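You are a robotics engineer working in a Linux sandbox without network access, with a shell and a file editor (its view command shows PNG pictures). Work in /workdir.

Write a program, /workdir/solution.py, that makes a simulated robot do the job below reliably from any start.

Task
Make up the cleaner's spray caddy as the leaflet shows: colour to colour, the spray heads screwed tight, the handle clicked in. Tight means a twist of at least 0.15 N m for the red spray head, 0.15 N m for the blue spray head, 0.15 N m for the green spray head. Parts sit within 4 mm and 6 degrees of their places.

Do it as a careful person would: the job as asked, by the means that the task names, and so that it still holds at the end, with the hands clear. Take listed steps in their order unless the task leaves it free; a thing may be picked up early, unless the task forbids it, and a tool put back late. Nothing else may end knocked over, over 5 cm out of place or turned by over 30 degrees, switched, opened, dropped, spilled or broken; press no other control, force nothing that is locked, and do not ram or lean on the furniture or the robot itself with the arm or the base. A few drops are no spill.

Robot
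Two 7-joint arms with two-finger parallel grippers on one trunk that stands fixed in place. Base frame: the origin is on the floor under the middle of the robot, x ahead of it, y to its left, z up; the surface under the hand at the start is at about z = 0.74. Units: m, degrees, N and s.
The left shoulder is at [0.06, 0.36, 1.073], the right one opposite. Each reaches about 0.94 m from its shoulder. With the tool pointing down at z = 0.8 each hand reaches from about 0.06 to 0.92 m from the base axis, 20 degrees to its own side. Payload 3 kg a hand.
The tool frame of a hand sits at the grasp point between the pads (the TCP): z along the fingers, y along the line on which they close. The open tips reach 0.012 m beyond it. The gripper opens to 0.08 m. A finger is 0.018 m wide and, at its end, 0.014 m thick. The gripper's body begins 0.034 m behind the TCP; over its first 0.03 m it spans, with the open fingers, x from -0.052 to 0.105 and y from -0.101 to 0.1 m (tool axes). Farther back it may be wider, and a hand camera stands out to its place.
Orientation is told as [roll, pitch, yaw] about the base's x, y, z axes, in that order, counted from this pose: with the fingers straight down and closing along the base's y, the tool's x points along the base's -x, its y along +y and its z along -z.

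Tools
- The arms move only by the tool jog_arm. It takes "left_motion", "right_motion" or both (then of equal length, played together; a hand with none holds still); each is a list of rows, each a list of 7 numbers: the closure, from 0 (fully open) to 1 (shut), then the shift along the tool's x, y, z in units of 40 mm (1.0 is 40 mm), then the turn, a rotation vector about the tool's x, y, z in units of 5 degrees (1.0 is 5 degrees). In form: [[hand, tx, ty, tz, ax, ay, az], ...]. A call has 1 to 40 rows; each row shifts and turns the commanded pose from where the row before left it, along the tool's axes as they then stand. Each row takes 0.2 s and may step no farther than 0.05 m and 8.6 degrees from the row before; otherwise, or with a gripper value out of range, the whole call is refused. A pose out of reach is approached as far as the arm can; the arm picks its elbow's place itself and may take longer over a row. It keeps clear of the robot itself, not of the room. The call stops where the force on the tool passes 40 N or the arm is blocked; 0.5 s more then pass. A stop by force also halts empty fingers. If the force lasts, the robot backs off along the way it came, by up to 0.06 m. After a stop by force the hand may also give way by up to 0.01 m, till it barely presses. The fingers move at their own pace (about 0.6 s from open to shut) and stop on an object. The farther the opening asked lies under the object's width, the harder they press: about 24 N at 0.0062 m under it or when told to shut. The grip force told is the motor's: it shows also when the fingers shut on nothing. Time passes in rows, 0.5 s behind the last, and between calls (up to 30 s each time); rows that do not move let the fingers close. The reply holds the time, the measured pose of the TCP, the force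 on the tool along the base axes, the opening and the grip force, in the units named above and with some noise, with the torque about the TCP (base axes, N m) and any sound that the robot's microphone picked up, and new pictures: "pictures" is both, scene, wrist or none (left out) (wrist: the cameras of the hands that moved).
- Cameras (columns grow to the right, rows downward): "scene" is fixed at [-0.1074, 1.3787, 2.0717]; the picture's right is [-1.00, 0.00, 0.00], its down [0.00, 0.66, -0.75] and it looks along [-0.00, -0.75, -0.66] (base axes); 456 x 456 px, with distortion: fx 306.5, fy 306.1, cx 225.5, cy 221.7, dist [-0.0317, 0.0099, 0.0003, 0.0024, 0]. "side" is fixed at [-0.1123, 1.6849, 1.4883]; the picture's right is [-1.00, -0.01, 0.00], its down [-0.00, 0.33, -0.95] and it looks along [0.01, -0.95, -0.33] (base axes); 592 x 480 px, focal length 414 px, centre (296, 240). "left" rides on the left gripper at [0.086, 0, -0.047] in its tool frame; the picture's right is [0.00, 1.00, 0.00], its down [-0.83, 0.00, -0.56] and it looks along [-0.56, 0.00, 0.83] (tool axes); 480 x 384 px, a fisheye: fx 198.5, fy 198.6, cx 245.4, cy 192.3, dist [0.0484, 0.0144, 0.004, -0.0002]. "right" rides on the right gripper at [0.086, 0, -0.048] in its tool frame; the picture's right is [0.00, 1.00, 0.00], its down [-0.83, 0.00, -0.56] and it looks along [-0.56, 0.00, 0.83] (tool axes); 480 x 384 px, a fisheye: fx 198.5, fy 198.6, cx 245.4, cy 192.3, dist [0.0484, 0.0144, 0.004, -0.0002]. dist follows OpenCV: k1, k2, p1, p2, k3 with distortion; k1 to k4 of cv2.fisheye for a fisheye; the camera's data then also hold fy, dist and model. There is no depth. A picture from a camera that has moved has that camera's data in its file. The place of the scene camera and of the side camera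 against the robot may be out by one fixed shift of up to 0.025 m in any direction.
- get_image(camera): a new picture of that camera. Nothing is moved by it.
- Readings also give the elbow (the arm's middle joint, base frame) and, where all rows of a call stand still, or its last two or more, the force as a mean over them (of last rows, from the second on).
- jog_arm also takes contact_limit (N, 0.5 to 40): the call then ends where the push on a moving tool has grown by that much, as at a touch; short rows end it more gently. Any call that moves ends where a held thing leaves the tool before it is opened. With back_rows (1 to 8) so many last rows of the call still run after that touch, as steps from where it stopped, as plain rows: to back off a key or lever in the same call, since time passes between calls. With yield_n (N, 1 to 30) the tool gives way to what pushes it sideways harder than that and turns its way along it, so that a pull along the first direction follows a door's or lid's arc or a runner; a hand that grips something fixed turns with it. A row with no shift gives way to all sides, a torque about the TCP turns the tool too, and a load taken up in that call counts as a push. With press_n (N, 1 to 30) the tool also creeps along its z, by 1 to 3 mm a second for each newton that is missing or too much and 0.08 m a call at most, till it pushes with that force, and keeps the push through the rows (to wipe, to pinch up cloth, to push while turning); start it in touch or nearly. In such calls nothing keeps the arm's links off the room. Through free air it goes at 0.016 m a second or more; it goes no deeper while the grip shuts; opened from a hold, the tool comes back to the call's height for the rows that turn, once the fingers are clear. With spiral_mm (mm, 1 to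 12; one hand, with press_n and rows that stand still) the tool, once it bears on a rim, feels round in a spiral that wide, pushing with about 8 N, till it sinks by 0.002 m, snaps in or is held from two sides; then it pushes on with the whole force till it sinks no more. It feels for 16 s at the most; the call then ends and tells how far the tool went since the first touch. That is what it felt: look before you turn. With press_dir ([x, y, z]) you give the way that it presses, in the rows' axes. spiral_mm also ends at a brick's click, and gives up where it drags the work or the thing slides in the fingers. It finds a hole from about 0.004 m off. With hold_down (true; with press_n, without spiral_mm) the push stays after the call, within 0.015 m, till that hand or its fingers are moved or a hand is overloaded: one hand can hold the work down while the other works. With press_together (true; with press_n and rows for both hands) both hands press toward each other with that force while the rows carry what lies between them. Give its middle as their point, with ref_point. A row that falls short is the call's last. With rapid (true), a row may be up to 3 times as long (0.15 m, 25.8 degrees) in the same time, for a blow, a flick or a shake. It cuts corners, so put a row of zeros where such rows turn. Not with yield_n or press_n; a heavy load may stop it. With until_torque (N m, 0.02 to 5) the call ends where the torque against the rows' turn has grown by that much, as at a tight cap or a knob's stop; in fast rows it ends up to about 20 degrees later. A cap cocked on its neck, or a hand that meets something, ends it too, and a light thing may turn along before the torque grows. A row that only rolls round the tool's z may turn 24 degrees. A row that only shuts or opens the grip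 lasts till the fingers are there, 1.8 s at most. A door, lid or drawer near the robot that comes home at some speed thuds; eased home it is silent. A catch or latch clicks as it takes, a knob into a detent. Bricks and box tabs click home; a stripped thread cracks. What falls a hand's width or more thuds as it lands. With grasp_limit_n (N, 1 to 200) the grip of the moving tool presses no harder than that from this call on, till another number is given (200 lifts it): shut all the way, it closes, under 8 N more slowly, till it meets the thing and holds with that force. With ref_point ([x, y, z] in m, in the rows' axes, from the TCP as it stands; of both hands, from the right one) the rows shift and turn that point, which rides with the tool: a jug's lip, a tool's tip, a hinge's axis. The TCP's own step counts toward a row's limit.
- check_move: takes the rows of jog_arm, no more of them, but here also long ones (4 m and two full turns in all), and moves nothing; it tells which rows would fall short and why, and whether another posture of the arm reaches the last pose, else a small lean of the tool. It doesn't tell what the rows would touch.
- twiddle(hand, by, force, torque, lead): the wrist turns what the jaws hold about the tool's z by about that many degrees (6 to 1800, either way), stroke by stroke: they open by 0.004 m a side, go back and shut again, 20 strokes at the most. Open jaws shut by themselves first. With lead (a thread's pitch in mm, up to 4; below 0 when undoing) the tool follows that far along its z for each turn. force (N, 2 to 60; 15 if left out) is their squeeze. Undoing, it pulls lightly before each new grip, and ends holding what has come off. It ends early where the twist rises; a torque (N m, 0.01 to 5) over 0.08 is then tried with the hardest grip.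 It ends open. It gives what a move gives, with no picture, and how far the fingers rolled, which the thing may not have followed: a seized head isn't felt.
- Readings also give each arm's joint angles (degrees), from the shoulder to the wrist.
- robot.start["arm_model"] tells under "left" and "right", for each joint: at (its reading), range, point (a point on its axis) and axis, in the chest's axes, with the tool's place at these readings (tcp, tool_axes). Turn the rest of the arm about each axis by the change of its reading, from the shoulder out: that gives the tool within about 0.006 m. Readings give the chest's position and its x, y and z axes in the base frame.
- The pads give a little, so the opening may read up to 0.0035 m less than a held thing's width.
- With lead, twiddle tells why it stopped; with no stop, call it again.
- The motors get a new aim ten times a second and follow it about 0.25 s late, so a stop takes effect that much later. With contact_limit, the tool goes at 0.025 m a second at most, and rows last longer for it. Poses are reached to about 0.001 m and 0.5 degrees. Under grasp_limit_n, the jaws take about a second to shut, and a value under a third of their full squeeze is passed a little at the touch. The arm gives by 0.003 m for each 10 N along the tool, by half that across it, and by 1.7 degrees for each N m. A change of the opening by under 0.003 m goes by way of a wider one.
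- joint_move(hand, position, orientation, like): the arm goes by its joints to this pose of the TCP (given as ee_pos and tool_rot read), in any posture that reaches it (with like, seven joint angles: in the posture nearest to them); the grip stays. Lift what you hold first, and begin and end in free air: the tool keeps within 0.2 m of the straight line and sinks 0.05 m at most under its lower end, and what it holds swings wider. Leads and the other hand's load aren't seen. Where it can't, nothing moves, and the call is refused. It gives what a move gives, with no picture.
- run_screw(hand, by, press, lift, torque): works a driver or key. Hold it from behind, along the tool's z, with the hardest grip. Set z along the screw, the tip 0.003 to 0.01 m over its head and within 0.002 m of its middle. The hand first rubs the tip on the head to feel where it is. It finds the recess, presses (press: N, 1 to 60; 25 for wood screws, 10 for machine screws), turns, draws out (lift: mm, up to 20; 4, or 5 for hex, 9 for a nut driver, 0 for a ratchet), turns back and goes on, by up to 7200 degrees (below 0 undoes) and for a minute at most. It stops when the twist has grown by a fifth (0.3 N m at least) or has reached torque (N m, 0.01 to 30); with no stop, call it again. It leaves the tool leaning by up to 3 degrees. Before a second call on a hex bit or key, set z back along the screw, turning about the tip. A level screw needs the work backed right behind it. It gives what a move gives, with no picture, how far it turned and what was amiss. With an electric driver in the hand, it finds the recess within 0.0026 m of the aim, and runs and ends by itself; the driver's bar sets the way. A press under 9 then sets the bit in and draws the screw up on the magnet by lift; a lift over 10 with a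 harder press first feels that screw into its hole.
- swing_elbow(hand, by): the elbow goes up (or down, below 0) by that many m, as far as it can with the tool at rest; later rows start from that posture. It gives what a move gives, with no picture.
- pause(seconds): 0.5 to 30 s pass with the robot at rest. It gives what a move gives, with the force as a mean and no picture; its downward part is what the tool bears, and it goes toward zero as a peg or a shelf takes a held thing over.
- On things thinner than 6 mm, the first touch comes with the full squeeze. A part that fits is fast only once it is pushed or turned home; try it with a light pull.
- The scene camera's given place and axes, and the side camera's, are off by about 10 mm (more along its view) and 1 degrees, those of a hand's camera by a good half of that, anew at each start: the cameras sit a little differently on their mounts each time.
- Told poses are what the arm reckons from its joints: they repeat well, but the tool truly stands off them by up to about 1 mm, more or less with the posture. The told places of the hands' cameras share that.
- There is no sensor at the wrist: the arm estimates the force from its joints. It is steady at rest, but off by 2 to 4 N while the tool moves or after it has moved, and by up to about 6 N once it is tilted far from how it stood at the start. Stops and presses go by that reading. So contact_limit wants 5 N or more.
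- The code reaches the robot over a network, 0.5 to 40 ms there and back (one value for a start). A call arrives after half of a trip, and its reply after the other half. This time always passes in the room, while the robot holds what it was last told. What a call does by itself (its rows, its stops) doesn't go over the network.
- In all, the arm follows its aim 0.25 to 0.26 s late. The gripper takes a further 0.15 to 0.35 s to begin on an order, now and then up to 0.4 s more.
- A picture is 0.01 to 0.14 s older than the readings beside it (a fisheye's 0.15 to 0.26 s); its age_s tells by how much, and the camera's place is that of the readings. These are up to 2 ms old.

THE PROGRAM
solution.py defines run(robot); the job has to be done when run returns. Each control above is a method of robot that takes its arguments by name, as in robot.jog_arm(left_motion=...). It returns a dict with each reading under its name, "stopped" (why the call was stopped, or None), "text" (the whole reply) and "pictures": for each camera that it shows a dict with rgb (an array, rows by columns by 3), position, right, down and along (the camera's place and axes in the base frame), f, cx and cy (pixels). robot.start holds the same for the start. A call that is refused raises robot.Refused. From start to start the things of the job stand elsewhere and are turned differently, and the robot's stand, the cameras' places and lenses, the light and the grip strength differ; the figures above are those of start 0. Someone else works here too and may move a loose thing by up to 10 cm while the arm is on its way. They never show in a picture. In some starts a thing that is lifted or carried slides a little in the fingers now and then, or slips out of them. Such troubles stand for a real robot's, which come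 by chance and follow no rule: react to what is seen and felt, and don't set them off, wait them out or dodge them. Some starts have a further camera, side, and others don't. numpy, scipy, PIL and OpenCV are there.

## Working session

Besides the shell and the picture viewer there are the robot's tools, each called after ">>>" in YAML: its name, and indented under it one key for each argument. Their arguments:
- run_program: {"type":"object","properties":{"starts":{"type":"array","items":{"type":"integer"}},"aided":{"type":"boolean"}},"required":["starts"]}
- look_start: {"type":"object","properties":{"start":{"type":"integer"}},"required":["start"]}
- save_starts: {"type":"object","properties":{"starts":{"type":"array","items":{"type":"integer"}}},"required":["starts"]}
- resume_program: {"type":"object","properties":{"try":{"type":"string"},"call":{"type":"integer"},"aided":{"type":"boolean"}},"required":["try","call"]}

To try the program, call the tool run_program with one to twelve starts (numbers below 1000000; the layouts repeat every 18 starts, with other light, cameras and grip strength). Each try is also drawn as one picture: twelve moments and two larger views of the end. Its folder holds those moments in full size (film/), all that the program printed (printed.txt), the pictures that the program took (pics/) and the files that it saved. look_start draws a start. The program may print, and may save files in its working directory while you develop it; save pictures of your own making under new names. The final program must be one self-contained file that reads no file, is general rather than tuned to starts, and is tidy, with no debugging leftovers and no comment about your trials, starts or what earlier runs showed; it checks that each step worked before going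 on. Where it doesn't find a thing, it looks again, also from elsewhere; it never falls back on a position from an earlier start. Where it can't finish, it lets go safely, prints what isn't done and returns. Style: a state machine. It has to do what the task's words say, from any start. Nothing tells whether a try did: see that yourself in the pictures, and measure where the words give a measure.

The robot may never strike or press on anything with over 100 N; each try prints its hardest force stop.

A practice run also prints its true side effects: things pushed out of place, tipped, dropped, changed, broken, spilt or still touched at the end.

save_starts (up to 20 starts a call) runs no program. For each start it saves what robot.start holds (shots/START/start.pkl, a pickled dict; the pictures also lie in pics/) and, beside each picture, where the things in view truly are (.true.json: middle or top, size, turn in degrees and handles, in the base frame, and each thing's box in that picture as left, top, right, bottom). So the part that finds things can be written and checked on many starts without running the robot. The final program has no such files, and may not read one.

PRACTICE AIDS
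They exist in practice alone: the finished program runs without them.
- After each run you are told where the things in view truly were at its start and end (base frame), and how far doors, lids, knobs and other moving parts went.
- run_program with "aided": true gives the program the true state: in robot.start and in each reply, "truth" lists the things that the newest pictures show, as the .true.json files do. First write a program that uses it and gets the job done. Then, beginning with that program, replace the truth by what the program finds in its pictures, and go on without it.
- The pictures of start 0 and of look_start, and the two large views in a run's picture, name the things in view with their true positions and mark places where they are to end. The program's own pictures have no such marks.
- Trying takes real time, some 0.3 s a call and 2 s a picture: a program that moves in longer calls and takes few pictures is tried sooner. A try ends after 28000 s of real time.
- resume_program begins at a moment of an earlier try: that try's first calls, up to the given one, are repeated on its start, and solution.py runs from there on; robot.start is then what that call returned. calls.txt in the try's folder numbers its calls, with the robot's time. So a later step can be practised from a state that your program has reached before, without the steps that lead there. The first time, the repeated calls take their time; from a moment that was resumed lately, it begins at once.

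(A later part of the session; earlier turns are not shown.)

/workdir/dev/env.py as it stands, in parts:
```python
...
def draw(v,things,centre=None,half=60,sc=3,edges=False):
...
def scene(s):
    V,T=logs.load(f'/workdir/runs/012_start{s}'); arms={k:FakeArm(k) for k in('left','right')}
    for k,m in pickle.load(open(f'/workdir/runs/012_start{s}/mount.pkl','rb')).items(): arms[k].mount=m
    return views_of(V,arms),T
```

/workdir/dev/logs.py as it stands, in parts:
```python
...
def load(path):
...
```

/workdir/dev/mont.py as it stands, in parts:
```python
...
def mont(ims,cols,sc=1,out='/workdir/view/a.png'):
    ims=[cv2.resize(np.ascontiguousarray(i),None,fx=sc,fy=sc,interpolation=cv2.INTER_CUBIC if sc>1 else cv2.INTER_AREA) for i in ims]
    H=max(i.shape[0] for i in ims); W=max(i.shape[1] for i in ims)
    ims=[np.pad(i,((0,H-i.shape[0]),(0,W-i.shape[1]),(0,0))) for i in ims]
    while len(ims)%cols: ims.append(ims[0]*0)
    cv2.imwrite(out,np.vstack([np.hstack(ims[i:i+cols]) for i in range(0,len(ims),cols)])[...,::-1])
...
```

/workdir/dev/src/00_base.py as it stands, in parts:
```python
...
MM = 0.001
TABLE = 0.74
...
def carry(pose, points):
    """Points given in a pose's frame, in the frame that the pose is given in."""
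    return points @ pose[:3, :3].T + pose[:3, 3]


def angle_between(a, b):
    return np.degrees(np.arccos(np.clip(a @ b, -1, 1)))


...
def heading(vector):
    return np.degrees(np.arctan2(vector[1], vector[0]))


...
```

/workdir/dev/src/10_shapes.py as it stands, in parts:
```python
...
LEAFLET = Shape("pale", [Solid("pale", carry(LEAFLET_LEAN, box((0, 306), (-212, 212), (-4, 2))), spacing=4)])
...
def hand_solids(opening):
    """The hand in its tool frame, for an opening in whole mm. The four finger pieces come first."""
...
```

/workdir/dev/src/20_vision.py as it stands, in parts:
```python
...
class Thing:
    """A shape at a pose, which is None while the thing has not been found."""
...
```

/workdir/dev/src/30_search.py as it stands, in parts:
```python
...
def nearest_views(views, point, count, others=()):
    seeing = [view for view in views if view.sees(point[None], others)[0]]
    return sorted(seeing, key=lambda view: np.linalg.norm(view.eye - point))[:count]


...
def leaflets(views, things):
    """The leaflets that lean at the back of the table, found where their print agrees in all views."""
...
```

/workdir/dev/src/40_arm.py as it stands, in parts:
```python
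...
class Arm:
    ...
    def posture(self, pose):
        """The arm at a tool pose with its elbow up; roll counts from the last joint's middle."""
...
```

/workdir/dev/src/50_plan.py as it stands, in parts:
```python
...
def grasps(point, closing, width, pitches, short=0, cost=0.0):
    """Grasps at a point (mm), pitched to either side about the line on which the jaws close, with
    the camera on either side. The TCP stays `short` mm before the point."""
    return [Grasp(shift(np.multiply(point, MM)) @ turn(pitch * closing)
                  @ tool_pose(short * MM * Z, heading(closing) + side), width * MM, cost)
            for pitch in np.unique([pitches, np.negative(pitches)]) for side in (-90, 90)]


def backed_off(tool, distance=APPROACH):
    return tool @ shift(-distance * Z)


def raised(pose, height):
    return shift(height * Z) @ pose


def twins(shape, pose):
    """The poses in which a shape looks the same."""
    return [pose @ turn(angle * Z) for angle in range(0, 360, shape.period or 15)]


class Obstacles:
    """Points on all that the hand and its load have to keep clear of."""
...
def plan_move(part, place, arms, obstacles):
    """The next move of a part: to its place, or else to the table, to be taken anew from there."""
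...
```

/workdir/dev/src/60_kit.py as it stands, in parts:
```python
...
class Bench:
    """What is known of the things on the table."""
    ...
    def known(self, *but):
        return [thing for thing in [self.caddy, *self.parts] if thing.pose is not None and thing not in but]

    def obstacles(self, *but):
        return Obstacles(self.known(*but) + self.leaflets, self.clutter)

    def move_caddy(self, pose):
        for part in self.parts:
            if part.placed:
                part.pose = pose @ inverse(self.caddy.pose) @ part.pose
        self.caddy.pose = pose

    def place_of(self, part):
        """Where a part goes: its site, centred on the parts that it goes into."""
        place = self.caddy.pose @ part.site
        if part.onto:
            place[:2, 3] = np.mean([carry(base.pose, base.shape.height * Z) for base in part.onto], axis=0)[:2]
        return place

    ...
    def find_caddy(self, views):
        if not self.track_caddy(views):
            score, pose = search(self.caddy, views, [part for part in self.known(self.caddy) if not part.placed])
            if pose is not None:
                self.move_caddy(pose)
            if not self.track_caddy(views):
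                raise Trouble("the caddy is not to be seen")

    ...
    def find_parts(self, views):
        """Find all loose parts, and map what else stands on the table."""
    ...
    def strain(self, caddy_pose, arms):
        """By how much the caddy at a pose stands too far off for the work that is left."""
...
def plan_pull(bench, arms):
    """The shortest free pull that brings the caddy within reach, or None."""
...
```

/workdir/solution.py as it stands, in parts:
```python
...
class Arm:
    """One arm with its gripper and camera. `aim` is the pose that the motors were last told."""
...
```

```bash
cd /workdir/dev; cat src/70_job.py; for f in env.py logs.py rec.py par.sh t5.py t8.py t9.py c1.py mont.py truth.py; do echo "#### $f"; cat $f; done
```

```text
# --------------------------------------------------------------------------- the state machine

STATIONS = [(0.48, 0.30, 0, 15), (0.62, 0.35, -30, 15), (0.77, 0.33, 0, 5),
            (0.74, 0.12, 0, 5), (0.60, 0.10, -60, 15), (0.45, 0.05, 0, 15)]  # x, y, yaw, pitch
SURVEY_HEIGHT = 1.04
TOUCH = 7  # N
TIGHT_TWIST = 0.4  # N m: well over the 0.15 asked, as the reading is rough
MOST_TROUBLES = 7  # for each part


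class State(Enum):
    SURVEY = auto()
    CHOOSE = auto()
    FETCH_CADDY = auto()
    PICK = auto()
    SET_ASIDE = auto()
    FIT = auto()
    SCREW = auto()
    CLICK = auto()
    INSPECT = auto()
    RECOVER = auto()
    END = auto()


class Job:
    """Each state is the method of its name, which returns the next state or raises Trouble."""

    def __init__(self, robot):
        readings = dict(robot.start)
        self.arms = [Arm(robot, side, readings) for side in ("left", "right")]
        self.arm = self.arms[1]
        self.bench = Bench()
        self.calibrated = False
        self.part = self.plan = None
        self.troubles = Counter()

    def run(self):
        state = State.SURVEY
        while state is not State.END:
            try:
                state = getattr(self, state.name.lower())()
            except Trouble as trouble:
                print(f"{state.name}: {trouble}")
                self.troubles[self.part] += 1
                state = State.RECOVER
            if self.troubles[self.part] > MOST_TROUBLES:
                state = State.END
        self.end()

    # ---- moves that several states use

    def use(self, arm):
        """Go on with this arm; the other one waits out of the way."""
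        if arm is not self.arm:
            self.travel(self.arm.parking, settle=False)
            self.arm = arm

    def travel(self, goal, settle=True):
        arm = self.arm
        arm.follow(self.bench.obstacles(arm.load and arm.load.thing).route(arm, goal), settle)

    def look_from(self, pose):
        self.travel(pose)
        return self.arm.look()

    def look_around(self, point):
        """Views of a point from four sides."""
        arm, views = self.arm, []
        obstacles = self.bench.obstacles(arm.load and arm.load.thing)
        for yaw, pitch in ((60, 0), (-30, -15), (-90, 20), (-160, 0)):
            turned = tool_pose(point, heading(point - arm.shoulder) + yaw * arm.outward, pitch)
            pose = turned @ shift([0.026, 0, -0.2])
            pose = arm.drawn_in(raised(pose, max(0, 0.97 - pose[2, 3])), 0.02)
            while obstacles.arm_clearance(arm, pose, arm.opening, arm.load) < AMPLE_GAP:
                pose = arm.drawn_in(raised(pose, 0.02), 0.02)
            views.append(self.look_from(pose))
        return views

    def approach(self, thing, grasp, freedom=ON_TABLE):
        """Go before a grasp and look whether the thing and its neighbours are still as they were."""
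        bench = self.bench
        view = self.look_from(backed_off(thing.pose @ grasp.tool))
        for other in bench.known(thing):
            if other.distance(thing.middle) < 0.12 and has_gone(other, view, bench.known(other)):
                raise Trouble(f"the {other.name} is no longer where it was")
        pose = bench.track(thing, [view], freedom)
        if pose is None or apart(pose, thing.pose)[0] > 8 * MM:
            raise Trouble(f"the {thing.name} is no longer where it was")
        thing.pose = pose

    def grip(self, thing, grasp):
        arm, tool = self.arm, thing.pose @ grasp.tool
        arm.set_opening(grasp.opening)
        arm.move(backed_off(tool, 0.045))
        if arm.push(0.045 * tool[:3, 2], 1.5 * TOUCH, step=4.5 * MM) and apart(arm.pose, tool)[0] > 3 * MM:
            raise Trouble(f"the fingers met something on their way to the {thing.name}")
        arm.set_opening(0)
        if abs(arm.opening - grasp.width) > 4 * MM:
            raise Trouble(f"the fingers did not close on the {thing.name} as they should")
        miss = inverse(arm.pose) @ tool  # closing, the jaws centre the thing and square it up
        grip = shift(miss[:3, 3] * (1, 0, 1)) @ turn(rotation_of(miss) * Y) @ inverse(grasp.tool)
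        arm.load = Load(thing, grasp, grip, thing.pose)

    def let_go(self):
        self.arm.release()
        self.arm.move(self.arm.drawn_in(backed_off(self.arm.aim)), settle=True)

    def watch_grip(self, view):
        """See how the load sits in the fingers now."""
        arm, thing = self.arm, self.arm.load.thing
        others, best = self.bench.known(thing), (0.0, None)
        for drop, swung in itertools.product((0, 8, 16), (0, -12, 12, -25, 25)):
            trial = thing.at(raised(view.tool @ turn(swung * Y) @ arm.load.grip, -drop * MM))
            share = fit(trial, [view], [3, 1, 3, 1.5, 6, 1], others, (14, 10, 6, 4, 3, 2, 2), view.tool)
            score = match(trial, [view], others, share)
            if score > best[0] + 0.05:
                best = score, trial.pose
            if score > 0.8:
                break
        if best[0] < 0.4:
            raise Trouble(f"the {thing.name} is not to be seen in the fingers")
        arm.load = arm.load._replace(grip=inverse(view.tool) @ best[1])
        arm.check_load()

    def tool_for(self, pose):
        """Where the tool has to be for its load to be at a pose."""
        return pose @ inverse(self.arm.load.grip)

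    # ---- the states

    def survey(self):
        """Look the table over with both hands. Each further survey looks from other places."""
        bench, views = self.bench, []
        change = (0, 1, -1)[self.troubles[self.part] % 3]
        for arm in self.arms:
            self.use(arm)
            arm.set_opening(FULL_OPENING)
            for x, y, yaw, pitch in STATIONS:
                position = [x - 0.04 * abs(change), (y + 0.07 * change) * arm.outward, SURVEY_HEIGHT]
                views.append(self.look_from(tool_pose(position, (yaw - 40 * change) * arm.outward, pitch)))
            if not self.calibrated and calibrate(bench.caddy, views, self.arms) < 0.4:
                continue
            views += self.look_around(bench.caddy.middle)
        if not self.calibrated:
            self.calibrated = calibrate(bench.caddy, views, self.arms) > GOOD_MATCH
            if not self.calibrated:
                raise Trouble("the caddy is not to be seen")
        bench.find_caddy(views)
        bench.review(views)
        bench.find_parts(views)
        return State.CHOOSE

    def choose(self):
        """Take up the first step of the leaflet that is not done."""
        bench = self.bench
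        self.part = next((part for part in bench.parts if not part.done), None)
        if self.part is None:
            return State.INSPECT
        if self.part.placed:
            return State.SCREW if self.part.fastening == "thread" else State.CLICK
        if bench.strain(bench.caddy.pose, self.arms) > 0:
            self.plan = plan_pull(bench, self.arms)
            if self.plan:
                return State.FETCH_CADDY
        return State.PICK

    def fetch_caddy(self):
        """Pull the caddy within reach."""
        bench, plan = self.bench, self.plan
        self.troubles[self.part] += 1
        self.use(plan.arm)
        self.approach(bench.caddy, plan.grasp)
        self.grip(bench.caddy, plan.grasp)
        self.arm.move(shift((plan.end - plan.start)[:3, 3]) @ self.arm.aim, step=6 * MM)
        self.let_go()
        bench.find_caddy(self.look_around(bench.caddy.middle))
        return State.CHOOSE

    def pick(self):
        bench, part = self.bench, self.part
        lift = part.shape.rack + HOVER
        for _ in range(12):
            plan = plan_move(part, bench.place_of(part), self.arms, bench.obstacles(part))
            self.use(plan.arm)
            start, end = plan.start @ plan.grasp.tool, plan.end @ plan.grasp.tool
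            if not self.arm.accepts(start):
                self.arm.refused.append(start)
            elif not self.arm.accepts(start, end):
                self.arm.refused.append(end)
            else:
                break
        self.plan, part.pose = plan, plan.start
        self.approach(part, plan.grasp)
        self.grip(part, plan.grasp)
        self.arm.move(self.arm.drawn_in(raised(self.arm.aim, lift)), step=0.01)
        return State.FIT if plan.final else State.SET_ASIDE

    def set_aside(self):
        """Put the part down on the table, to take it anew from there."""
        self.troubles[self.part] += 0.5
        self.put_down(self.plan.end)
        return State.CHOOSE

    def put_down(self, pose):
        arm, height = self.arm, self.arm.load.thing.shape.rack + HOVER
        self.watch_grip(self.look_from(self.tool_for(raised(pose, height))))
        arm.move(self.tool_for(raised(pose, height - 0.015)))
        arm.push(-(height - 0.014) * Z, TOUCH)
        self.let_go()
        self.part.pose = pose

    def fit(self):
        """Line the part up over its place by sight, let it in by touch, and see that it sits."""
        arm, bench, part = self.arm, self.bench, self.part
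        height = part.depth + HOVER
        view = self.look_from(arm.drawn_in(self.tool_for(raised(self.plan.end, 0.95 - self.plan.end[2, 3]))))
        self.watch_grip(view)
        if not bench.track_caddy([view]):
            bench.find_caddy(self.look_around(bench.caddy.middle))
        obstacles = bench.obstacles(part)
        cost, twin = min(((obstacles.effort(arm, self.tool_for(bench.place_of(part) @ twin),
                                            arm.load.grasp.opening, height), twin)
                          for twin in twins(part.shape, np.eye(4))), key=lambda option: option[0])
        self.travel(self.tool_for(raised(bench.place_of(part) @ twin, height)))
        for _ in range(3):
            view = arm.look()
            self.watch_grip(view)
            if not bench.track_caddy([view]):
                raise Trouble("the caddy is no longer where it was")
            for base in part.onto:
                fit(base, [view], [1.5, 1.5, 0.3, 0, 0, 2], bench.known(base), (4, 3, 2, 2))
            seated = self.tool_for(bench.place_of(part) @ twin)
            distance, angle = apart(raised(seated, height), arm.pose)
            if distance < 2.5 * MM and angle < 1.5:
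                break
            arm.move(raised(seated, height), step=0.01, settle=True)
        self.insert(seated)
        self.let_go()
        part.placed, part.turned = True, 0.0
        view = arm.look()
        bench.track_caddy([view])
        pose = bench.track(part, [view], [1.5, 1.5, 6, 1.5, 1.5, 5])
        part.pose = part.pose if pose is None else pose
        part.placed = pose is not None and bench.sits(part)
        if not part.placed:
            raise Trouble(f"the {part.name} is not seen to sit in its place")
        print(f"The {part.name} is in.")
        return State.CHOOSE

    def insert(self, seated):
        """Let the load down till the tool is at `seated`. Where it meets a rim, try beside that."""
        arm, part = self.arm, self.part
        ahead = unit(seated[:3, 0] * (1, 1, 0))
        tries = [0 * Z] + [carry(turn(angle * Z), ahead) * radius * MM
                           for radius, angles in ((1.2, (0, 180, 60, 240, 120, 300)), (2.3, range(0, 360, 36)))
                           for angle in angles]
        height = part.depth + 8 * MM
        lag = (arm.aim - arm.pose)[:3, 3] * (1, 1, 0)
        for offset in tries:
            aim = shift(offset + lag) @ seated
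            arm.follow([raised(arm.aim, max(0, height - (arm.aim - seated)[2, 3]))]
                       + arm.line(raised(arm.aim, height - (arm.aim - seated)[2, 3]), raised(aim, height)))
            for force in (TOUCH, 1.5 * TOUCH):
                before = (arm.pose - seated)[2, 3]
                arm.push(-((arm.aim - seated)[2, 3] + MM) * Z, force)
                left = (arm.pose - seated)[2, 3]
                if left < 3.5 * MM:
                    return
                if left > part.depth - 3 * MM or part.fastening == "thread":
                    break
            lag = (arm.aim - arm.pose)[:3, 3] * (1, 1, 0)
            height = left + 4 * MM
        raise Trouble(f"the {part.name} does not go in")

    def screw(self):
        """Give the spray head a stroke of its thread."""
        bench, head = self.bench, self.part
        obstacles = bench.obstacles(head, *head.onto)
        strokes = []
        for arm, grasp in itertools.product(self.arms, SCREWING_GRASPS):
            tool = head.pose @ grasp.tool
            if obstacles.effort(arm, tool, grasp.opening, 0) < np.inf:
                room = min(WIDEST_ROLL - 8 - arm.posture(tool).roll, 300)
                strokes.append((room + 200 * (arm is self.arm and room > 60), room, arm, grasp))
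        if not strokes:
            raise Trouble(f"no hand gets at the {head.name} to turn it")
        _, room, arm, grasp = max(strokes, key=lambda stroke: stroke[0])
        self.use(arm)
        view = self.look_from(backed_off(head.pose @ grasp.tool))
        pose = bench.track(head, [view], [2, 2, 0.5, 0, 0, 10]) if bench.track_caddy([view]) else None
        if pose is None:
            raise Trouble(f"the {head.name} is no longer where it was")
        head.pose = turn(swing(pose[:3, 2], Z), carry(pose, 0.04 * Z)) @ pose
        self.grip(head, grasp)
        free_run = THREAD_TURN - 30 - head.turned
        angle, pace = (min(room, free_run), 8) if free_run > 10 else (min(room, max(free_run + 50, 25)), 3)
        start = arm.pose
        stopped = arm.jog([arm.aim @ shift(THREAD_PITCH * part / 360 * Z) @ turn(part * Z)
                           for part in np.linspace(0, angle, int(angle / pace) + 2)[1:]], until_torque=TIGHT_TWIST)
        head.turned += wrap(heading(start[:3, 0]) - heading(arm.pose[:3, 0]), angle / 2)
        arm.check_load()
        twist = arm.reading("moment")[2]
        self.let_go()
        if stopped and "torque" not in stopped:
            raise Trouble(f"turning the {head.name}, the arm {stopped}")
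        if stopped and head.turned > THREAD_TURN - 30:
            head.fastened = True
            print(f"The {head.name} is tight: {abs(twist):.2f} N m after {head.turned:.0f} degrees.")
        elif stopped or head.turned > THREAD_TURN + 120:
            raise Trouble(f"the {head.name} does not run on its thread")
        return State.CHOOSE

    def click(self):
        """Press the handle home with the shut fingertips."""
        bench, handle = self.bench, self.part
        obstacles = bench.obstacles(handle)
        top = carry(handle.pose, HANDLE.height * Z) + 12 * MM * Z
        tools = [tool_pose(top, heading(handle.pose[:3, 0]) + yaw) for yaw in range(0, 360, 90)]
        cost, arm, tool = min(((obstacles.effort(arm, tool, 0, 0) + (arm is not self.arm), arm, tool)
                               for arm in self.arms for tool in tools), key=lambda option: option[0])
        if cost == np.inf:
            raise Trouble("no hand gets at the handle to press it")
        self.use(arm)
        self.travel(backed_off(tool), settle=False)
        arm.set_opening(0)
        arm.move(backed_off(tool, 8 * MM))
        arm.push(-0.025 * Z, 32, step=MM)
        print(arm.readings["text"])
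        arm.move(backed_off(tool))
        handle.fastened = True
        return State.CHOOSE

    def inspect(self):
        """Look the finished caddy over from all sides."""
        bench = self.bench
        self.arm.set_opening(FULL_OPENING)
        views = self.look_around(bench.caddy.middle + 0.06 * Z)
        bench.find_caddy(views)
        bench.review(views)
        if not all(part.done for part in bench.parts):
            raise Trouble("the caddy is not as the leaflet shows")
        return State.END

    def recover(self):
        """Get the hand free, then try again with the load or look the table over anew."""
        arm = self.arm
        if arm.holds() and arm.load.thing is self.part and not self.part.placed:
            arm.move(arm.drawn_in(raised(arm.aim, np.clip(0.95 - self.part.pose[2, 3], 0, self.part.depth + HOVER))), step=0.01)
            if self.plan.final and self.troubles[self.part] % 3 < 2:
                return State.FIT
            self.put_down(arm.load.origin)
        else:
            arm.load = None
            arm.set_opening(arm.opening + 16 * MM)
            arm.move(arm.drawn_in(backed_off(arm.aim, np.clip(SURVEY_HEIGHT - arm.aim[2, 3], 0, APPROACH))))
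        return State.SURVEY

    def end(self):
        """Leave nothing in the hand, get the hands clear, and tell how things stand."""
        try:
            if self.arm.holds() and not self.part.placed:
                self.put_down(self.arm.load.origin)
            elif self.arm.load:
                self.let_go()
            self.travel(self.arm.parking)
        except Trouble as trouble:
            print(f"END: {trouble}")
        undone = [part.name for part in self.bench.parts if not part.done]
        print(f"Not done: {', '.join(undone)}." if undone else "The caddy is made up.")


def run(robot):
    Job(robot).run()
#### env.py
import glob,sys,time,pickle
sys.path.insert(0,'/workdir/dev')
for _f in sorted(glob.glob('/workdir/dev/src/*.py')): exec(compile(open(_f).read(),_f,'exec'))
from mont import mont
import logs
np.set_printoptions(precision=2,suppress=True,linewidth=170)
class FakeArm:
    def __init__(s,side): s.side=side; s.mount=np.eye(4)
    def set(s,rd):
        r,p,y=rd[s.side+'_tool_rot']; s.pose=tool_pose(rd[s.side+'_ee_pos'],y,p)@turn(-r*X); s.opening=rd[s.side+'_gripper_width']; return s
def views_of(V,arms): return [View(v['pic'],arms[v['side']].set(v['rd'])) for v in V]
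COL=('red','blue','green')
SH={'spray caddy':CADDY,'keyboard brush':BRUSH,'small yellow squeegee':SQUEEGEE,'black carrying handle':HANDLE}
for c in COL: SH[c+' label bottle']=bottle_shape(c); SH[c+' refill']=refill_shape(c); SH[c+' spray head']=head_shape(c)
def true_thing(t):
    sh=SH[t['name']]; R=turn((t['yaw']-90*('head' in t['name']))*Z)
    P=shift(t['centre'])@R@shift(-sh.middle); P[2,3]=t['foot_top_z'][0]
    return Thing(t['name'],sh,P)
def draw(v,things,centre=None,half=60,sc=3,edges=False):
    im=np.clip(v.colours*170,0,255).astype(np.uint8)
    if centre is None: o=np.zeros(2); size=v.size
    else: o=(v.project(centre)-half).round(); size=np.array([2*half,2*half])
    M=np.array([[sc,0,-o[0]*sc+(sc-1)/2],[0,sc,-o[1]*sc+(sc-1)/2]],float); im=cv2.warpAffine(im,M,tuple((size*sc).astype(int)),flags=cv2.INTER_CUBIC)
    for t in things:
        for paint,p,n in v.outlines(t,[u for u in things if u is not t]):
            for q in (v.project(p)@M[:,:2].T+M[:,2]).round().astype(int):
                if sc>2: cv2.circle(im,tuple(q),1,(0,255,255),-1)
                elif 0<=q[0]<im.shape[1] and 0<=q[1]<im.shape[0]: im[q[1],q[0]]=(0,255,255)
    return np.ascontiguousarray(im[::-1,::-1])
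def d6(a,b): return np.r_[(a[:3,3]-b[:3,3])/MM,rotation_of(a@inverse(b))]
def old_views(run,arms):
    S=pickle.load(open(f'/workdir/runs/{run}/shots.pkl','rb')); out=[]
    for p in S:
        a=arms[p['cam']]
        if 'pose' in p: a.pose=shift(p['pose'][0]); a.pose[:3,:3]=p['pose'][1]
        a.opening=p.get('width',.08); v=View(p,a); v.tag=p['tag']; v.truth={t['name']:t for t in p.get('truth') or []}; out.append(v)
    return out
def scene(s):
    V,T=logs.load(f'/workdir/runs/012_start{s}'); arms={k:FakeArm(k) for k in('left','right')}
    for k,m in pickle.load(open(f'/workdir/runs/012_start{s}/mount.pkl','rb')).items(): arms[k].mount=m
    return views_of(V,arms),T
#### logs.py
import pickle,cv2,numpy as np
def load(path):
    L=pickle.load(open(path+'/log.pkl','rb')); out=[]; rd={}; truth={}
    for name,k,r in L:
        rd={**rd,**{a:b for a,b in r.items() if a not in('pictures','truth')}}
        for t in r.get('truth') or []: truth={**truth,t['name']:t}
        for c,p in (r.get('pictures') or {}).items():
            p=dict(p); p['rgb']=cv2.imdecode(p['rgb'],1); out.append(dict(side=c,pic=p,rd=rd,truth=truth,call=name))
    return out,truth
#### rec.py

# ---- dev recorder
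import pickle as _pk, time as _time, traceback as _tb
class Recorder:
    def __init__(s,robot):
        s.r=robot; s.Refused=robot.Refused; s.start=robot.start; s.log=[('start',{},s.pack(robot.start))]; s.truth={}; s.note(robot.start); s.clock=0
    def note(s,r):
        s.fresh={t['name']:t for t in r.get('truth') or []}; s.truth.update(s.fresh); s.clock=r.get('clock',getattr(s,'clock',0))
    def pack(s,r):
        r=dict(r); r['pictures']={c:{**p,'rgb':cv2.imencode('.png',p['rgb'])[1]} for c,p in (r.get('pictures') or {}).items() if c in('left','right')}; return r
    def __getattr__(s,name):
        def f(**k):
            try: r=getattr(s.r,name)(**k)
            except s.r.Refused as e: s.log.append((name,k,{'refused':str(e)})); raise
            s.log.append((name,k,s.pack(r))); s.note(r); return r
        return f
    def save(s): _pk.dump(s.log,open('log.pkl','wb'))
#### par.sh
export OMP_NUM_THREADS=1 OPENBLAS_NUM_THREADS=1
python3 $1 "$2" > /tmp/a.txt 2>&1 &
python3 $1 "$3" > /tmp/b.txt 2>&1; wait; cat /tmp/a.txt /tmp/b.txt
#### t5.py
from env import *
order=['spray caddy']+[c+' label bottle' for c in COL]+[c+' spray head' for c in COL]+[c+' refill' for c in COL]+['black carrying handle','small yellow squeegee','keyboard brush']
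ims=[]
for s in eval(sys.argv[1]):
    V,T=logs.load(f'/workdir/runs/012_start{s}'); arms={k:FakeArm(k) for k in('left','right')}
    vs=views_of(V,arms); found=[]; t0=time.time()
    c=Thing(order[0],CADDY); sc=calibrate(c,vs,list(arms.values())); print('\nstart',s,'caddy',round(sc,2),d6(c.pose,true_thing(T[c.name]).pose),round(time.time()-t0,1)); found.append(c)
    sv=vs[:8]+vs[12:18]
    for n in order[1:]:
        t0=time.time(); t=Thing(n,SH[n]); sc,t.pose=search(t,sv,found)
        if t.pose is None: print('   ',n,'MISSING'); continue
        found.append(t); e=np.linalg.norm(t.middle-T[n]['centre'])/MM; print(f' {n[0]}{n.split()[-1][:3]} {sc:.2f} {e:.1f}mm {t.lean-T[n]["tilt"]:.0f}',end='|')
    pickle.dump(([(t.name,t.pose) for t in found]),open(f'/workdir/runs/012_start{s}/found.pkl','wb'))
#### t8.py
from env import *
ims=[]; LUT=cv2.applyColorMap(np.arange(256,dtype=np.uint8)[None],2)[0,:,::-1].tolist()
for s in (2,5,11,12,13,15):
    vs,T=scene(s); th=[Thing(n,SH[n],p) for n,p in pickle.load(open(f'/workdir/runs/012_start{s}/found.pkl','rb'))]; sv=vs[:8]+vs[12:18]
    t0=time.time(); L=leaflets(sv,th); t1=time.time(); C=low_clutter(vs,th+L); 
    print(s,round(t1-t0,1),round(time.time()-t1,1),len(C),[(l.middle,np.ptp(l.shape.corners,axis=0)[1].round(2),heading(l.pose[:3,0]).round(1)) for l in L],T['leaflet']['centre'],T['leaflet']['yaw'])
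    P=lattice(np.arange(1.1,.2,-.003),np.arange(.6,-.6,-.003),[TABLE])[:,:,0]
    im=np.nanmedian([np.where(v.read(v.open_field,v.project(P))[...,None],v.sample(v.project(P)),np.nan) for v in sv],0); im=cv2.resize(np.clip(np.nan_to_num(im)*170,0,255).astype(np.uint8),None,fx=2,fy=2)
    for q in [*C[np.argsort(C[:,2])],*[x for t in th+L for x in carry(t.pose,t.shape.cloud[::8])]]:
        h=int(np.clip((q[2]-TABLE)/.08,0,1)*255); cv2.circle(im,(int((.6-q[1])/.0015),int((1.1-q[0])/.0015)),1,LUT[h],-1)
    ims.append(im)
mont([i[30:480] for i in ims],2)
#### t9.py
from env import *
ims=[]
for s in (5,12):
    vs,T=scene(s); c=np.array(T['white charger']['centre'])
    for v in nearest_views(vs,c,7):
        col=cv2.GaussianBlur(v.colours,None,1.0); light=col.mean(-1); tint=np.ptp(col,axis=-1)/(light+.1)
        g=cv2.morphologyEx(light,cv2.MORPH_GRADIENT,np.ones((3,3))); thr=max(.05,3*np.median(g[v.open_field]))
        plain=(tint<.2)&(light>.45); sm=plain&(g<thr)
        lab,n=ndimage.label(ndimage.binary_erosion(sm,iterations=2)); big=(np.bincount(lab.ravel())>500)[lab]&(lab>0); free=ndimage.binary_dilation(big,iterations=5)&plain
        im=np.clip(v.colours*170,0,255).astype(np.uint8); im[free,0]//=2
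        u,w=v.project(c).astype(int); im=np.pad(im,((60,60),(60,60),(0,0))); ims.append(im[w:w+120,u:u+120][::-1,::-1]); print(round(thr,3),end=' ')
    while len(ims)%7: ims.append(ims[0]*0)
mont(ims,7,2.2)
#### c1.py
class View:
    def __init__(s,p,a): pass
def run(robot):
    robot=Recorder(robot); rd=dict(robot.start); arms=[Arm(robot,s,rd) for s in('left','right')]
    C=np.array(robot.truth['spray caddy']['centre'])
    try:
      arms[1].move(arms[1].parking)
      for a in arms:
        for x,y,z,yaw,pitch in ((.48,.30,1.04,0,15),(.62,.35,1.04,-30,15),(.77,.33,1.03,0,5),(.74,.12,1.03,0,5),(.60,.10,1.04,-60,15),(.45,.05,1.04,0,15)):
            a.move(tool_pose([x,y*a.outward,z],yaw*a.outward,pitch),settle=True); a.look()
        az=heading(C-a.shoulder)
        for yaw,pitch,d in ((60,0,.25),(-30,-15,.25),(-90,20,.24),(-160,0,.25)):
            T=tool_pose([0,0,0],az+yaw*a.outward,pitch); al=T[:3,:3]@[-.45,0,.893]
            p=C+[0,0,.02]-al*d-T[:3,:3]@[.086,0,-.047]; p[2]=max(p[2],.94); T[:3,3]=p
            while not a.posture(T).stretch<.69: T[:3,3]-=.01*unit((T[:3,3]-a.shoulder)*(1,1,0))
            a.move(T,settle=True); a.look()
        p=a.pose; a.call('pause',seconds=.5); print(np.round(apart(p,a.pose),4),end=' ')
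        a.move(shift([0,0,.1])@a.aim); a.move(a.parking)
    except Trouble as e: print(e)
    robot.save()
#### mont.py
import sys,pickle,numpy as np,cv2
def mont(ims,cols,sc=1,out='/workdir/view/a.png'):
    ims=[cv2.resize(np.ascontiguousarray(i),None,fx=sc,fy=sc,interpolation=cv2.INTER_CUBIC if sc>1 else cv2.INTER_AREA) for i in ims]
    H=max(i.shape[0] for i in ims); W=max(i.shape[1] for i in ims)
    ims=[np.pad(i,((0,H-i.shape[0]),(0,W-i.shape[1]),(0,0))) for i in ims]
    while len(ims)%cols: ims.append(ims[0]*0)
    cv2.imwrite(out,np.vstack([np.hstack(ims[i:i+cols]) for i in range(0,len(ims),cols)])[...,::-1])
if __name__=='__main__':
    S=pickle.load(open(sys.argv[1]+'/shots.pkl','rb'))
    idx=eval(sys.argv[2]); mont([S[i]['rgb'][::-1,::-1] for i in idx],int(sys.argv[3]),float(sys.argv[4]),'/workdir/view/'+(sys.argv[5] if len(sys.argv)>5 else 'a')+'.png')
#### truth.py
import json,glob,pickle
def truth(s):
    T={}
    for f in glob.glob(f'/workdir/shots/{s}/pics/*.true.json'):
        for t in json.load(open(f))['things']:
            T[(t['name'],tuple(t['centre']))]=t
    return list(T.values())
if __name__=='__main__':
  for s in range(18):
    d=pickle.load(open(f'/workdir/shots/{s}/start.pkl','rb'))
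    print('==',s,list(d['pictures']),d['left_ee_pos'],d['right_ee_pos'],d['chest position'],d['chest axes'][0],d['pictures']['scene']['position'])
    for t in sorted(truth(s),key=lambda t:t['name']):
        print('  ',t['name'],t['centre'],t['size'],t['yaw'],t['tilt'],t['foot_top_z'],{k:v for k,v in t.items() if k not in('name','centre','size','yaw','tilt','foot_top_z','box')} or '')
```

View /workdir/start0/pics/000_left.png

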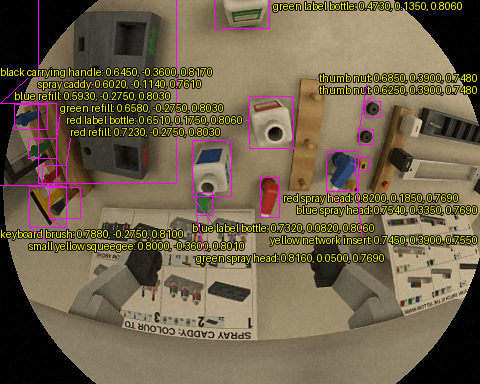

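View /workdir/start0/pics/000_scene.png

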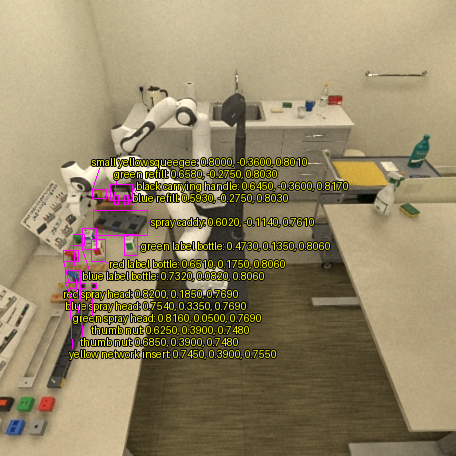

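```bash
cd /workdir/dev; cat > p1.py <<'EOF'
from env import *
NAME={'handle':'black carrying handle','squeegee':'small yellow squeegee','brush':'keyboard brush','caddy':'spray caddy'}
tn=lambda n: NAME.get(n,n.replace('bottle','label bottle'))
for s in eval(sys.argv[1]):
    L=pickle.load(open(f'/workdir/runs/012_start{s}/log.pkl','rb')); rd=L[0][2]
    arms=[Arm(None,k,rd) for k in('left','right')]
    import os
    f=f'/workdir/runs/012_start{s}/bench.pkl'
    b=Bench()
    if not os.path.exists(f):
        vs,T=scene(s); t0=time.time(); b.caddy.pose=dict(pickle.load(open(f'/workdir/runs/012_start{s}/found.pkl','rb')))['spray caddy']
        b.find_caddy(vs); b.find_parts(vs); print('found in',round(time.time()-t0,1),[round(float(np.linalg.norm(p.middle-T[tn(p.name)]['centre'])/MM),1) for p in b.parts])
        pickle.dump((b.caddy.pose,[p.pose for p in b.parts],[l.pose for l in b.leaflets],b.clutter),open(f,'wb'))
    b.caddy.pose,P,Lf,b.clutter=pickle.load(open(f,'rb'))
    for p,q in zip(b.parts,P): p.pose=q
    b.leaflets=[Thing('leaflet',LEAFLET,l) for l in Lf]
    print('== start',s,'strain',round(b.strain(b.caddy.pose,arms),3))
    if b.strain(b.caddy.pose,arms)>0:
        t0=time.time(); pl=plan_pull(b,arms); print('pull',pl and (pl.arm.side,(pl.end-pl.start)[:3,3]),round(time.time()-t0,1))
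        if pl: b.move_caddy(pl.end)
    for p in b.parts:
        for k in range(4):
            t0=time.time()
            try: pl=plan_move(p,b.place_of(p),arms,b.obstacles(p))
            except Trouble as e: print('   ',e,round(time.time()-t0,1)); break
            a,c=pl.start@pl.grasp.tool,pl.end@pl.grasp.tool
            print(f'  {p.name:17} {pl.arm.side:5} cost {pl.cost:.1f} g{p.grasps.index(pl.grasp)} lean {angle_between(a[:3,2],-Z):.0f}->{angle_between(c[:3,2],-Z):.0f} final {pl.final} t {time.time()-t0:.1f}', '' if pl.final else pl.end[:3,3])
            p.pose=pl.end
            if pl.final: break
        p.pose=raised(b.place_of(p),-p.travel); p.placed=p.fastened=True
EOF
sh par.sh p1.py "(2,5,11)" "(12,13,15)"
```

```text
found in 18.4 [1.0, 1.1, 0.7, 1.1, 1.6, 0.9, 0.3, 0.4, 0.7, 1.1, 1.5, 1.5]
== start 2 strain -0.074
  red bottle        left  cost 1.4 g0 lean 0->0 final True t 0.3 
  blue bottle       left  cost 1.4 g0 lean 0->0 final True t 0.3 
  green bottle      left  cost 1.0 g0 lean 0->0 final True t 0.4 
  red refill        right cost 2.3 g0 lean 1->0 final True t 1.7 
  blue refill       right cost 2.0 g0 lean 0->0 final True t 2.1 
  green refill      right cost 2.0 g0 lean 0->0 final True t 2.2 
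    no grasp brings the red spray head to its place 0.1
  blue spray head   left  cost 9.4 g47 lean 0->0 final False t 2.7 [0.47 0.44 0.76]
  blue spray head   left  cost 7.2 g41 lean 49->48 final False t 2.7 [0.45 0.44 0.74]
  blue spray head   left  cost 2.7 g7 lean 0->0 final True t 0.2 
  green spray head  right cost 1.6 g6 lean 0->0 final True t 0.3 
  handle            right cost 1.5 g5 lean 0->0 final True t 0.4 
  squeegee          right cost 3.1 g5 lean 15->15 final True t 0.7 
  brush             right cost 1.6 g5 lean 0->0 final True t 1.6 
found in 14.4 [0.9, 1.0, 1.0, 2.0, 1.8, 2.2, 0.6, 1.3, 0.5, 1.4, 1.3, 1.7]
== start 5 strain -0.13
  red bottle        left  cost 1.4 g0 lean 0->0 final True t 0.4 
  blue bottle       left  cost 1.5 g0 lean 0->0 final True t 0.4 
  green bottle      right cost 1.3 g0 lean 0->0 final True t 0.5 
  red refill        right cost 2.1 g0 lean 0->0 final True t 1.9 
  blue refill       right cost 1.9 g0 lean 0->0 final True t 2.3 
  green refill      right cost 1.9 g1 lean 0->0 final True t 2.0 
  red spray head    left  cost 2.8 g10 lean 30->30 final True t 0.2 
  blue spray head   left  cost 7.9 g47 lean 0->0 final False t 3.3 [0.47 0.44 0.76]
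  blue spray head   left  cost 5.7 g41 lean 49->48 final False t 3.3 [0.45 0.26 0.74]
  blue spray head   left  cost 1.2 g6 lean 0->0 final True t 0.2 
    no grasp brings the green spray head to its place 0.1
  handle            right cost 1.5 g5 lean 0->0 final True t 0.3 
  squeegee          right cost 3.2 g4 lean 15->15 final True t 0.6 
  brush             right cost 1.6 g5 lean 0->0 final True t 1.7 
found in 14.3 [0.7, 0.8, 1.4, 1.1, 0.9, 0.7, 0.5, 1.0, 1.0, 1.2, 1.3, 1.4]
== start 11 strain -0.051
  red bottle        left  cost 2.3 g6 lean 15->15 final True t 0.3 
  blue bottle       left  cost 1.3 g0 lean 0->0 final True t 0.3 
  green bottle      left  cost 1.1 g0 lean 0->0 final True t 0.3 
  red refill        right cost 2.8 g0 lean 0->0 final True t 1.3 
  blue refill       right cost 2.1 g0 lean 0->0 final True t 1.9 
  green refill      right cost 2.1 g0 lean 0->0 final True t 1.8 
  red spray head    left  cost 3.7 g12 lean 40->40 final True t 0.2 
  blue spray head   left  cost 9.5 g49 lean 15->15 final False t 3.5 [0.47 0.34 0.76]
  blue spray head   left  cost 6.2 g41 lean 49->48 final False t 3.6 [0.47 0.24 0.74]
  blue spray head   right cost 1.7 g6 lean 0->0 final True t 0.2 
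    no grasp brings the green spray head to its place 0.1
  handle            right cost 1.6 g5 lean 0->0 final True t 0.3 
  squeegee          right cost 3.2 g4 lean 15->15 final True t 0.7 
  brush             right cost 1.7 g5 lean 0->0 final True t 1.3 
found in 17.0 [1.0, 1.3, 1.3, 2.6, 2.2, 2.4, 1.4, 1.5, 1.3, 1.7, 1.6, 2.3]
== start 12 strain -0.065
  red bottle        right cost 1.2 g1 lean 0->0 final True t 0.4 
  blue bottle       left  cost 2.9 g7 lean 15->15 final True t 0.2 
  green bottle      right cost 1.6 g0 lean 0->0 final True t 0.3 
  red refill        right cost 2.1 g0 lean 0->0 final True t 1.6 
  blue refill       right cost 2.0 g1 lean 0->0 final True t 1.7 
  green refill      right cost 2.2 g1 lean 0->0 final True t 1.2 
  red spray head    left  cost 1.5 g6 lean 0->0 final True t 0.2 
  blue spray head   left  cost 8.3 g47 lean 0->0 final False t 3.8 [0.51 0.22 0.76]
  blue spray head   left  cost 6.0 g41 lean 49->48 final False t 3.8 [0.49 0.24 0.74]
  blue spray head   left  cost 1.5 g6 lean 0->0 final True t 0.2 
    no grasp brings the green spray head to its place 0.1
  handle            right cost 1.5 g4 lean 0->0 final True t 0.3 
    no grasp brings the squeegee to its place 0.8
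  brush             right cost 1.9 g5 lean 0->0 final True t 1.7 
found in 13.4 [1.2, 1.1, 1.6, 2.2, 2.1, 2.3, 0.8, 1.2, 1.0, 1.6, 1.9, 2.4]
== start 13 strain -0.124
  red bottle        right cost 1.5 g0 lean 0->0 final True t 0.3 
  blue bottle       right cost 1.5 g0 lean 0->0 final True t 0.4 
  green bottle      right cost 1.2 g0 lean 0->0 final True t 0.4 
  red refill        right cost 2.1 g0 lean 0->0 final True t 1.8 
  blue refill       right cost 1.9 g0 lean 1->0 final True t 1.8 
  green refill      right cost 2.0 g1 lean 1->0 final True t 1.6 
  red spray head    left  cost 1.3 g6 lean 0->0 final True t 0.3 
  blue spray head   left  cost 2.0 g6 lean 0->0 final True t 0.2 
  green spray head  right cost 2.1 g6 lean 0->0 final True t 0.3 
  handle            right cost 1.6 g5 lean 0->0 final True t 0.2 
  squeegee          right cost 3.2 g4 lean 15->15 final True t 0.6 
  brush             right cost 1.6 g5 lean 0->0 final True t 1.5 
found in 13.5 [0.8, 1.3, 0.8, 1.3, 1.3, 0.6, 0.8, 0.5, 0.2, 1.0, 1.0, 0.6]
== start 15 strain 0.051
pull None 0.4
  red bottle        right cost 2.4 g9 lean 15->15 final True t 0.2 
  blue bottle       right cost 4.9 g13 lean 45->45 final True t 0.2 
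  green bottle      left  cost 2.9 g6 lean 15->15 final True t 0.3 
  red refill        right cost 3.3 g9 lean 15->15 final True t 0.9 
  blue refill       right cost 3.1 g7 lean 15->15 final True t 1.0 
  green refill      right cost 3.6 g6 lean 15->15 final True t 0.9 
  red spray head    right cost 2.6 g4 lean 15->15 final True t 0.1 
  blue spray head   left  cost 3.9 g33 lean 0->0 final False t 3.0 [0.48 0.2  0.74]
  blue spray head   right cost 2.6 g4 lean 15->15 final True t 0.1 
  green spray head  left  cost 5.7 g3 lean 30->30 final True t 0.1 
  handle            right cost 1.7 g4 lean 0->0 final True t 0.2 
  squeegee          right cost 3.9 g64 lean 15->15 final True t 0.5 
  brush             right cost 2.1 g5 lean 0->0 final True t 1.0 
```

```bash
cd /workdir/dev; cat >> env.py <<'EOF'
NAME={'handle':'black carrying handle','squeegee':'small yellow squeegee','brush':'keyboard brush','caddy':'spray caddy'}
tn=lambda n: NAME.get(n,n.replace('bottle','label bottle'))
def bench_of(s,upto=None):
    L=pickle.load(open(f'/workdir/runs/012_start{s}/log.pkl','rb')); rd=L[0][2]
    arms=[Arm(None,k,rd) for k in('left','right')]; b=Bench()
    b.caddy.pose,P,Lf,b.clutter=pickle.load(open(f'/workdir/runs/012_start{s}/bench.pkl','rb'))
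    for p,q in zip(b.parts,P): p.pose=q
    b.leaflets=[Thing('leaflet',LEAFLET,l) for l in Lf]
    for p in b.parts:
        if upto is None or p.name==upto: break
        p.pose=raised(b.place_of(p),-p.travel); p.placed=p.fastened=True
    return b,arms,p
def why(b,arms,p,pose=None,lift=.025,n=8):
    pose=p.pose if pose is None else pose; out=[]
    obs={t.name:Obstacles([t],np.zeros((0,3))) for t in b.known(p)+b.leaflets[:1]}; obs['clutter']=Obstacles([],b.clutter)
    if len(b.leaflets)>1: obs['leaflet2']=Obstacles(b.leaflets[1:],np.zeros((0,3)))
    for tw in twins(p.shape,pose):
      for i,g in enumerate(p.grasps):
        tool=tw@g.tool; lean=angle_between(tool[:3,2],-Z)
        if lean>62 or abs(tool[2,1])>.5: continue
        H=hand_solids(round(g.opening/MM)); ends=[tool,backed_off(tool),raised(tool,lift)]
        gaps=[(o.gap([h],e),k,j,ie) for k,o in obs.items() for j,h in enumerate(H) for ie,e in enumerate(ends)]+[(min(carry(tool,h.corners)[:,2].min() for h in H)-TABLE,'table',0,0)]
        m=min(gaps)
        out.append((m[0],f'g{i} w{g.width/MM:.0f} lean {lean:.0f} gap {m[0]/MM:.1f} {m[1:]} '+' '.join(f"{a.side[0]}: st {max(a.posture(e).stretch for e in ends):.3f} roll {a.posture(tool).roll:.0f}" for a in arms)))
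    for _,t in sorted(out,reverse=True)[:n]: print('   ',t)
EOF
cat > p2.py <<'EOF'
from env import *
ims=[]
for s,n in ((2,'red spray head'),(5,'green spray head'),(11,'green spray head'),(12,'green spray head'),(12,'squeegee')):
    b,arms,p=bench_of(s,n); print(s,n,p.middle,p.lean,heading(p.pose[:3,0])); why(b,arms,p,n=6)
    if n=='squeegee': print(); why(b,arms,p,b.place_of(p))
    vs,T=scene(s)
    for v in nearest_views(vs,p.middle,3): ims.append(draw(v,[p],p.middle,70,2.5))
mont(ims,5 if 0 else 3)
EOF
export OMP_NUM_THREADS=1 OPENBLAS_NUM_THREADS=1; python3 p2.py
```

```text
2 red spray head [0.91 0.31 0.77] 8.537736462515939e-07 -174.94410605111148
    g40 w74 lean 48 gap 25.0 ('blue bottle', 0, 0) l: st 0.767 roll 118 r: st 1.126 roll 4
    g38 w74 lean 40 gap 25.0 ('blue bottle', 0, 0) l: st 0.763 roll 122 r: st 1.104 roll 4
    g37 w74 lean 30 gap 25.0 ('blue bottle', 0, 0) l: st 0.761 roll -53 r: st 1.075 roll -175
    g35 w74 lean 15 gap 25.0 ('blue bottle', 0, 0) l: st 0.761 roll -45 r: st 1.031 roll -173
    g3 w24 lean 30 gap 25.0 ('blue bottle', 0, 0) l: st 0.918 roll 53 r: st 1.124 roll -74
    g2 w24 lean 30 gap 25.0 ('blue bottle', 0, 0) l: st 0.918 roll -127 r: st 1.124 roll 106
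5 green spray head [0.91 0.23 0.77] 8.537736462515939e-07 -14.190818211566874
    g12 w24 lean 40 gap -16.2 ('leaflet', 4, 2) l: st 0.945 roll 40 r: st 1.066 roll -88
    g13 w24 lean 40 gap -16.2 ('leaflet', 4, 2) l: st 0.945 roll -140 r: st 1.066 roll 92
    g0 w24 lean 40 gap -19.6 ('leaflet2', 4, 0) l: st 0.672 roll 17 r: st 0.877 roll -121
    g1 w24 lean 40 gap -19.6 ('leaflet2', 4, 0) l: st 0.672 roll -163 r: st 0.877 roll 59
    g3 w24 lean 30 gap -23.7 ('leaflet2', 4, 0) l: st 0.682 roll -148 r: st 0.888 roll 68
    g2 w24 lean 30 gap -23.7 ('leaflet2', 4, 0) l: st 0.682 roll 32 r: st 0.888 roll -112
11 green spray head [0.93 0.27 0.77] 1.7075472925031877e-06 -94.4604823125808
    g41 w74 lean 48 gap -6.7 ('leaflet2', 2, 2) l: st 0.693 roll 60 r: st 0.903 roll -120
    g40 w74 lean 48 gap -6.7 ('leaflet2', 3, 2) l: st 0.693 roll -120 r: st 0.903 roll 60
    g39 w74 lean 40 gap -7.7 ('leaflet2', 2, 0) l: st 0.697 roll 51 r: st 0.910 roll -111
    g27 w74 lean 40 gap -9.3 ('leaflet2', 5, 1) l: st 0.985 roll 46 r: st 1.140 roll -81
    g38 w74 lean 40 gap -10.6 ('leaflet2', 5, 0) l: st 0.697 roll -129 r: st 0.910 roll 69
    g37 w74 lean 30 gap -10.6 ('leaflet2', 6, 0) l: st 0.710 roll 48 r: st 0.924 roll -101
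12 green spray head [0.89 0.34 0.76] 97.00000093924244 139.0549781846875
    g15 w74 lean 31 gap -10.8 ('leaflet2', 4, 0) l: st 0.712 roll -59 r: st 0.936 roll 150
    g14 w74 lean 31 gap -12.6 ('clutter', 5, 0) l: st 0.712 roll 121 r: st 0.936 roll -30
    g17 w74 lean 15 gap -13.6 ('leaflet2', 4, 0) l: st 0.733 roll -77 r: st 0.973 roll 146
    g16 w74 lean 15 gap -13.6 ('leaflet2', 4, 0) l: st 0.733 roll 103 r: st 0.973 roll -34
    g19 w74 lean 0 gap -20.0 ('leaflet2', 4, 0) l: st 0.764 roll -85 r: st 1.021 roll 144
    g18 w74 lean 0 gap -20.0 ('leaflet2', 4, 0) l: st 0.764 roll 95 r: st 1.021 roll -36
12 squeegee [ 0.85 -0.36  0.8 ] 0.24957962490714652 -0.22049974177033332
    g67 w8 lean 30 gap 25.0 ('blue bottle', 0, 0) l: st 1.122 roll -98 r: st 0.886 roll 135
    g66 w8 lean 30 gap 25.0 ('blue bottle', 0, 0) l: st 1.122 roll 82 r: st 0.886 roll -45
    g65 w8 lean 15 gap 25.0 ('blue bottle', 0, 0) l: st 1.066 roll -97 r: st 0.813 roll 135
    g64 w8 lean 15 gap 25.0 ('blue bottle', 0, 0) l: st 1.066 roll 83 r: st 0.813 roll -45
    g5 w8 lean 15 gap 25.0 ('blue bottle', 0, 0) l: st 1.066 roll 83 r: st 0.813 roll -45
    g4 w8 lean 15 gap 25.0 ('blue bottle', 0, 0) l: st 1.066 roll -97 r: st 0.813 roll 135

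    g69 w8 lean 45 gap 25.0 ('blue bottle', 0, 0) l: st 0.908 roll -110 r: st 0.849 roll 111
    g68 w8 lean 45 gap 25.0 ('blue bottle', 0, 0) l: st 0.908 roll 70 r: st 0.849 roll -69
    g1 w8 lean 45 gap 25.0 ('blue bottle', 0, 0) l: st 0.908 roll 70 r: st 0.849 roll -69
    g0 w8 lean 45 gap 25.0 ('blue bottle', 0, 0) l: st 0.908 roll -110 r: st 0.849 roll 111
    g73 w22 lean 45 gap 16.4 ('caddy', 1, 0) l: st 0.644 roll -68 r: st 0.747 roll -176
    g72 w22 lean 45 gap 16.4 ('caddy', 0, 0) l: st 0.644 roll 112 r: st 0.747 roll 4
    g71 w22 lean 45 gap 16.4 ('caddy', 0, 0) l: st 0.644 roll 112 r: st 0.747 roll 4
    g70 w22 lean 45 gap 16.4 ('caddy', 1, 0) l: st 0.644 roll -68 r: st 0.747 roll -176
```

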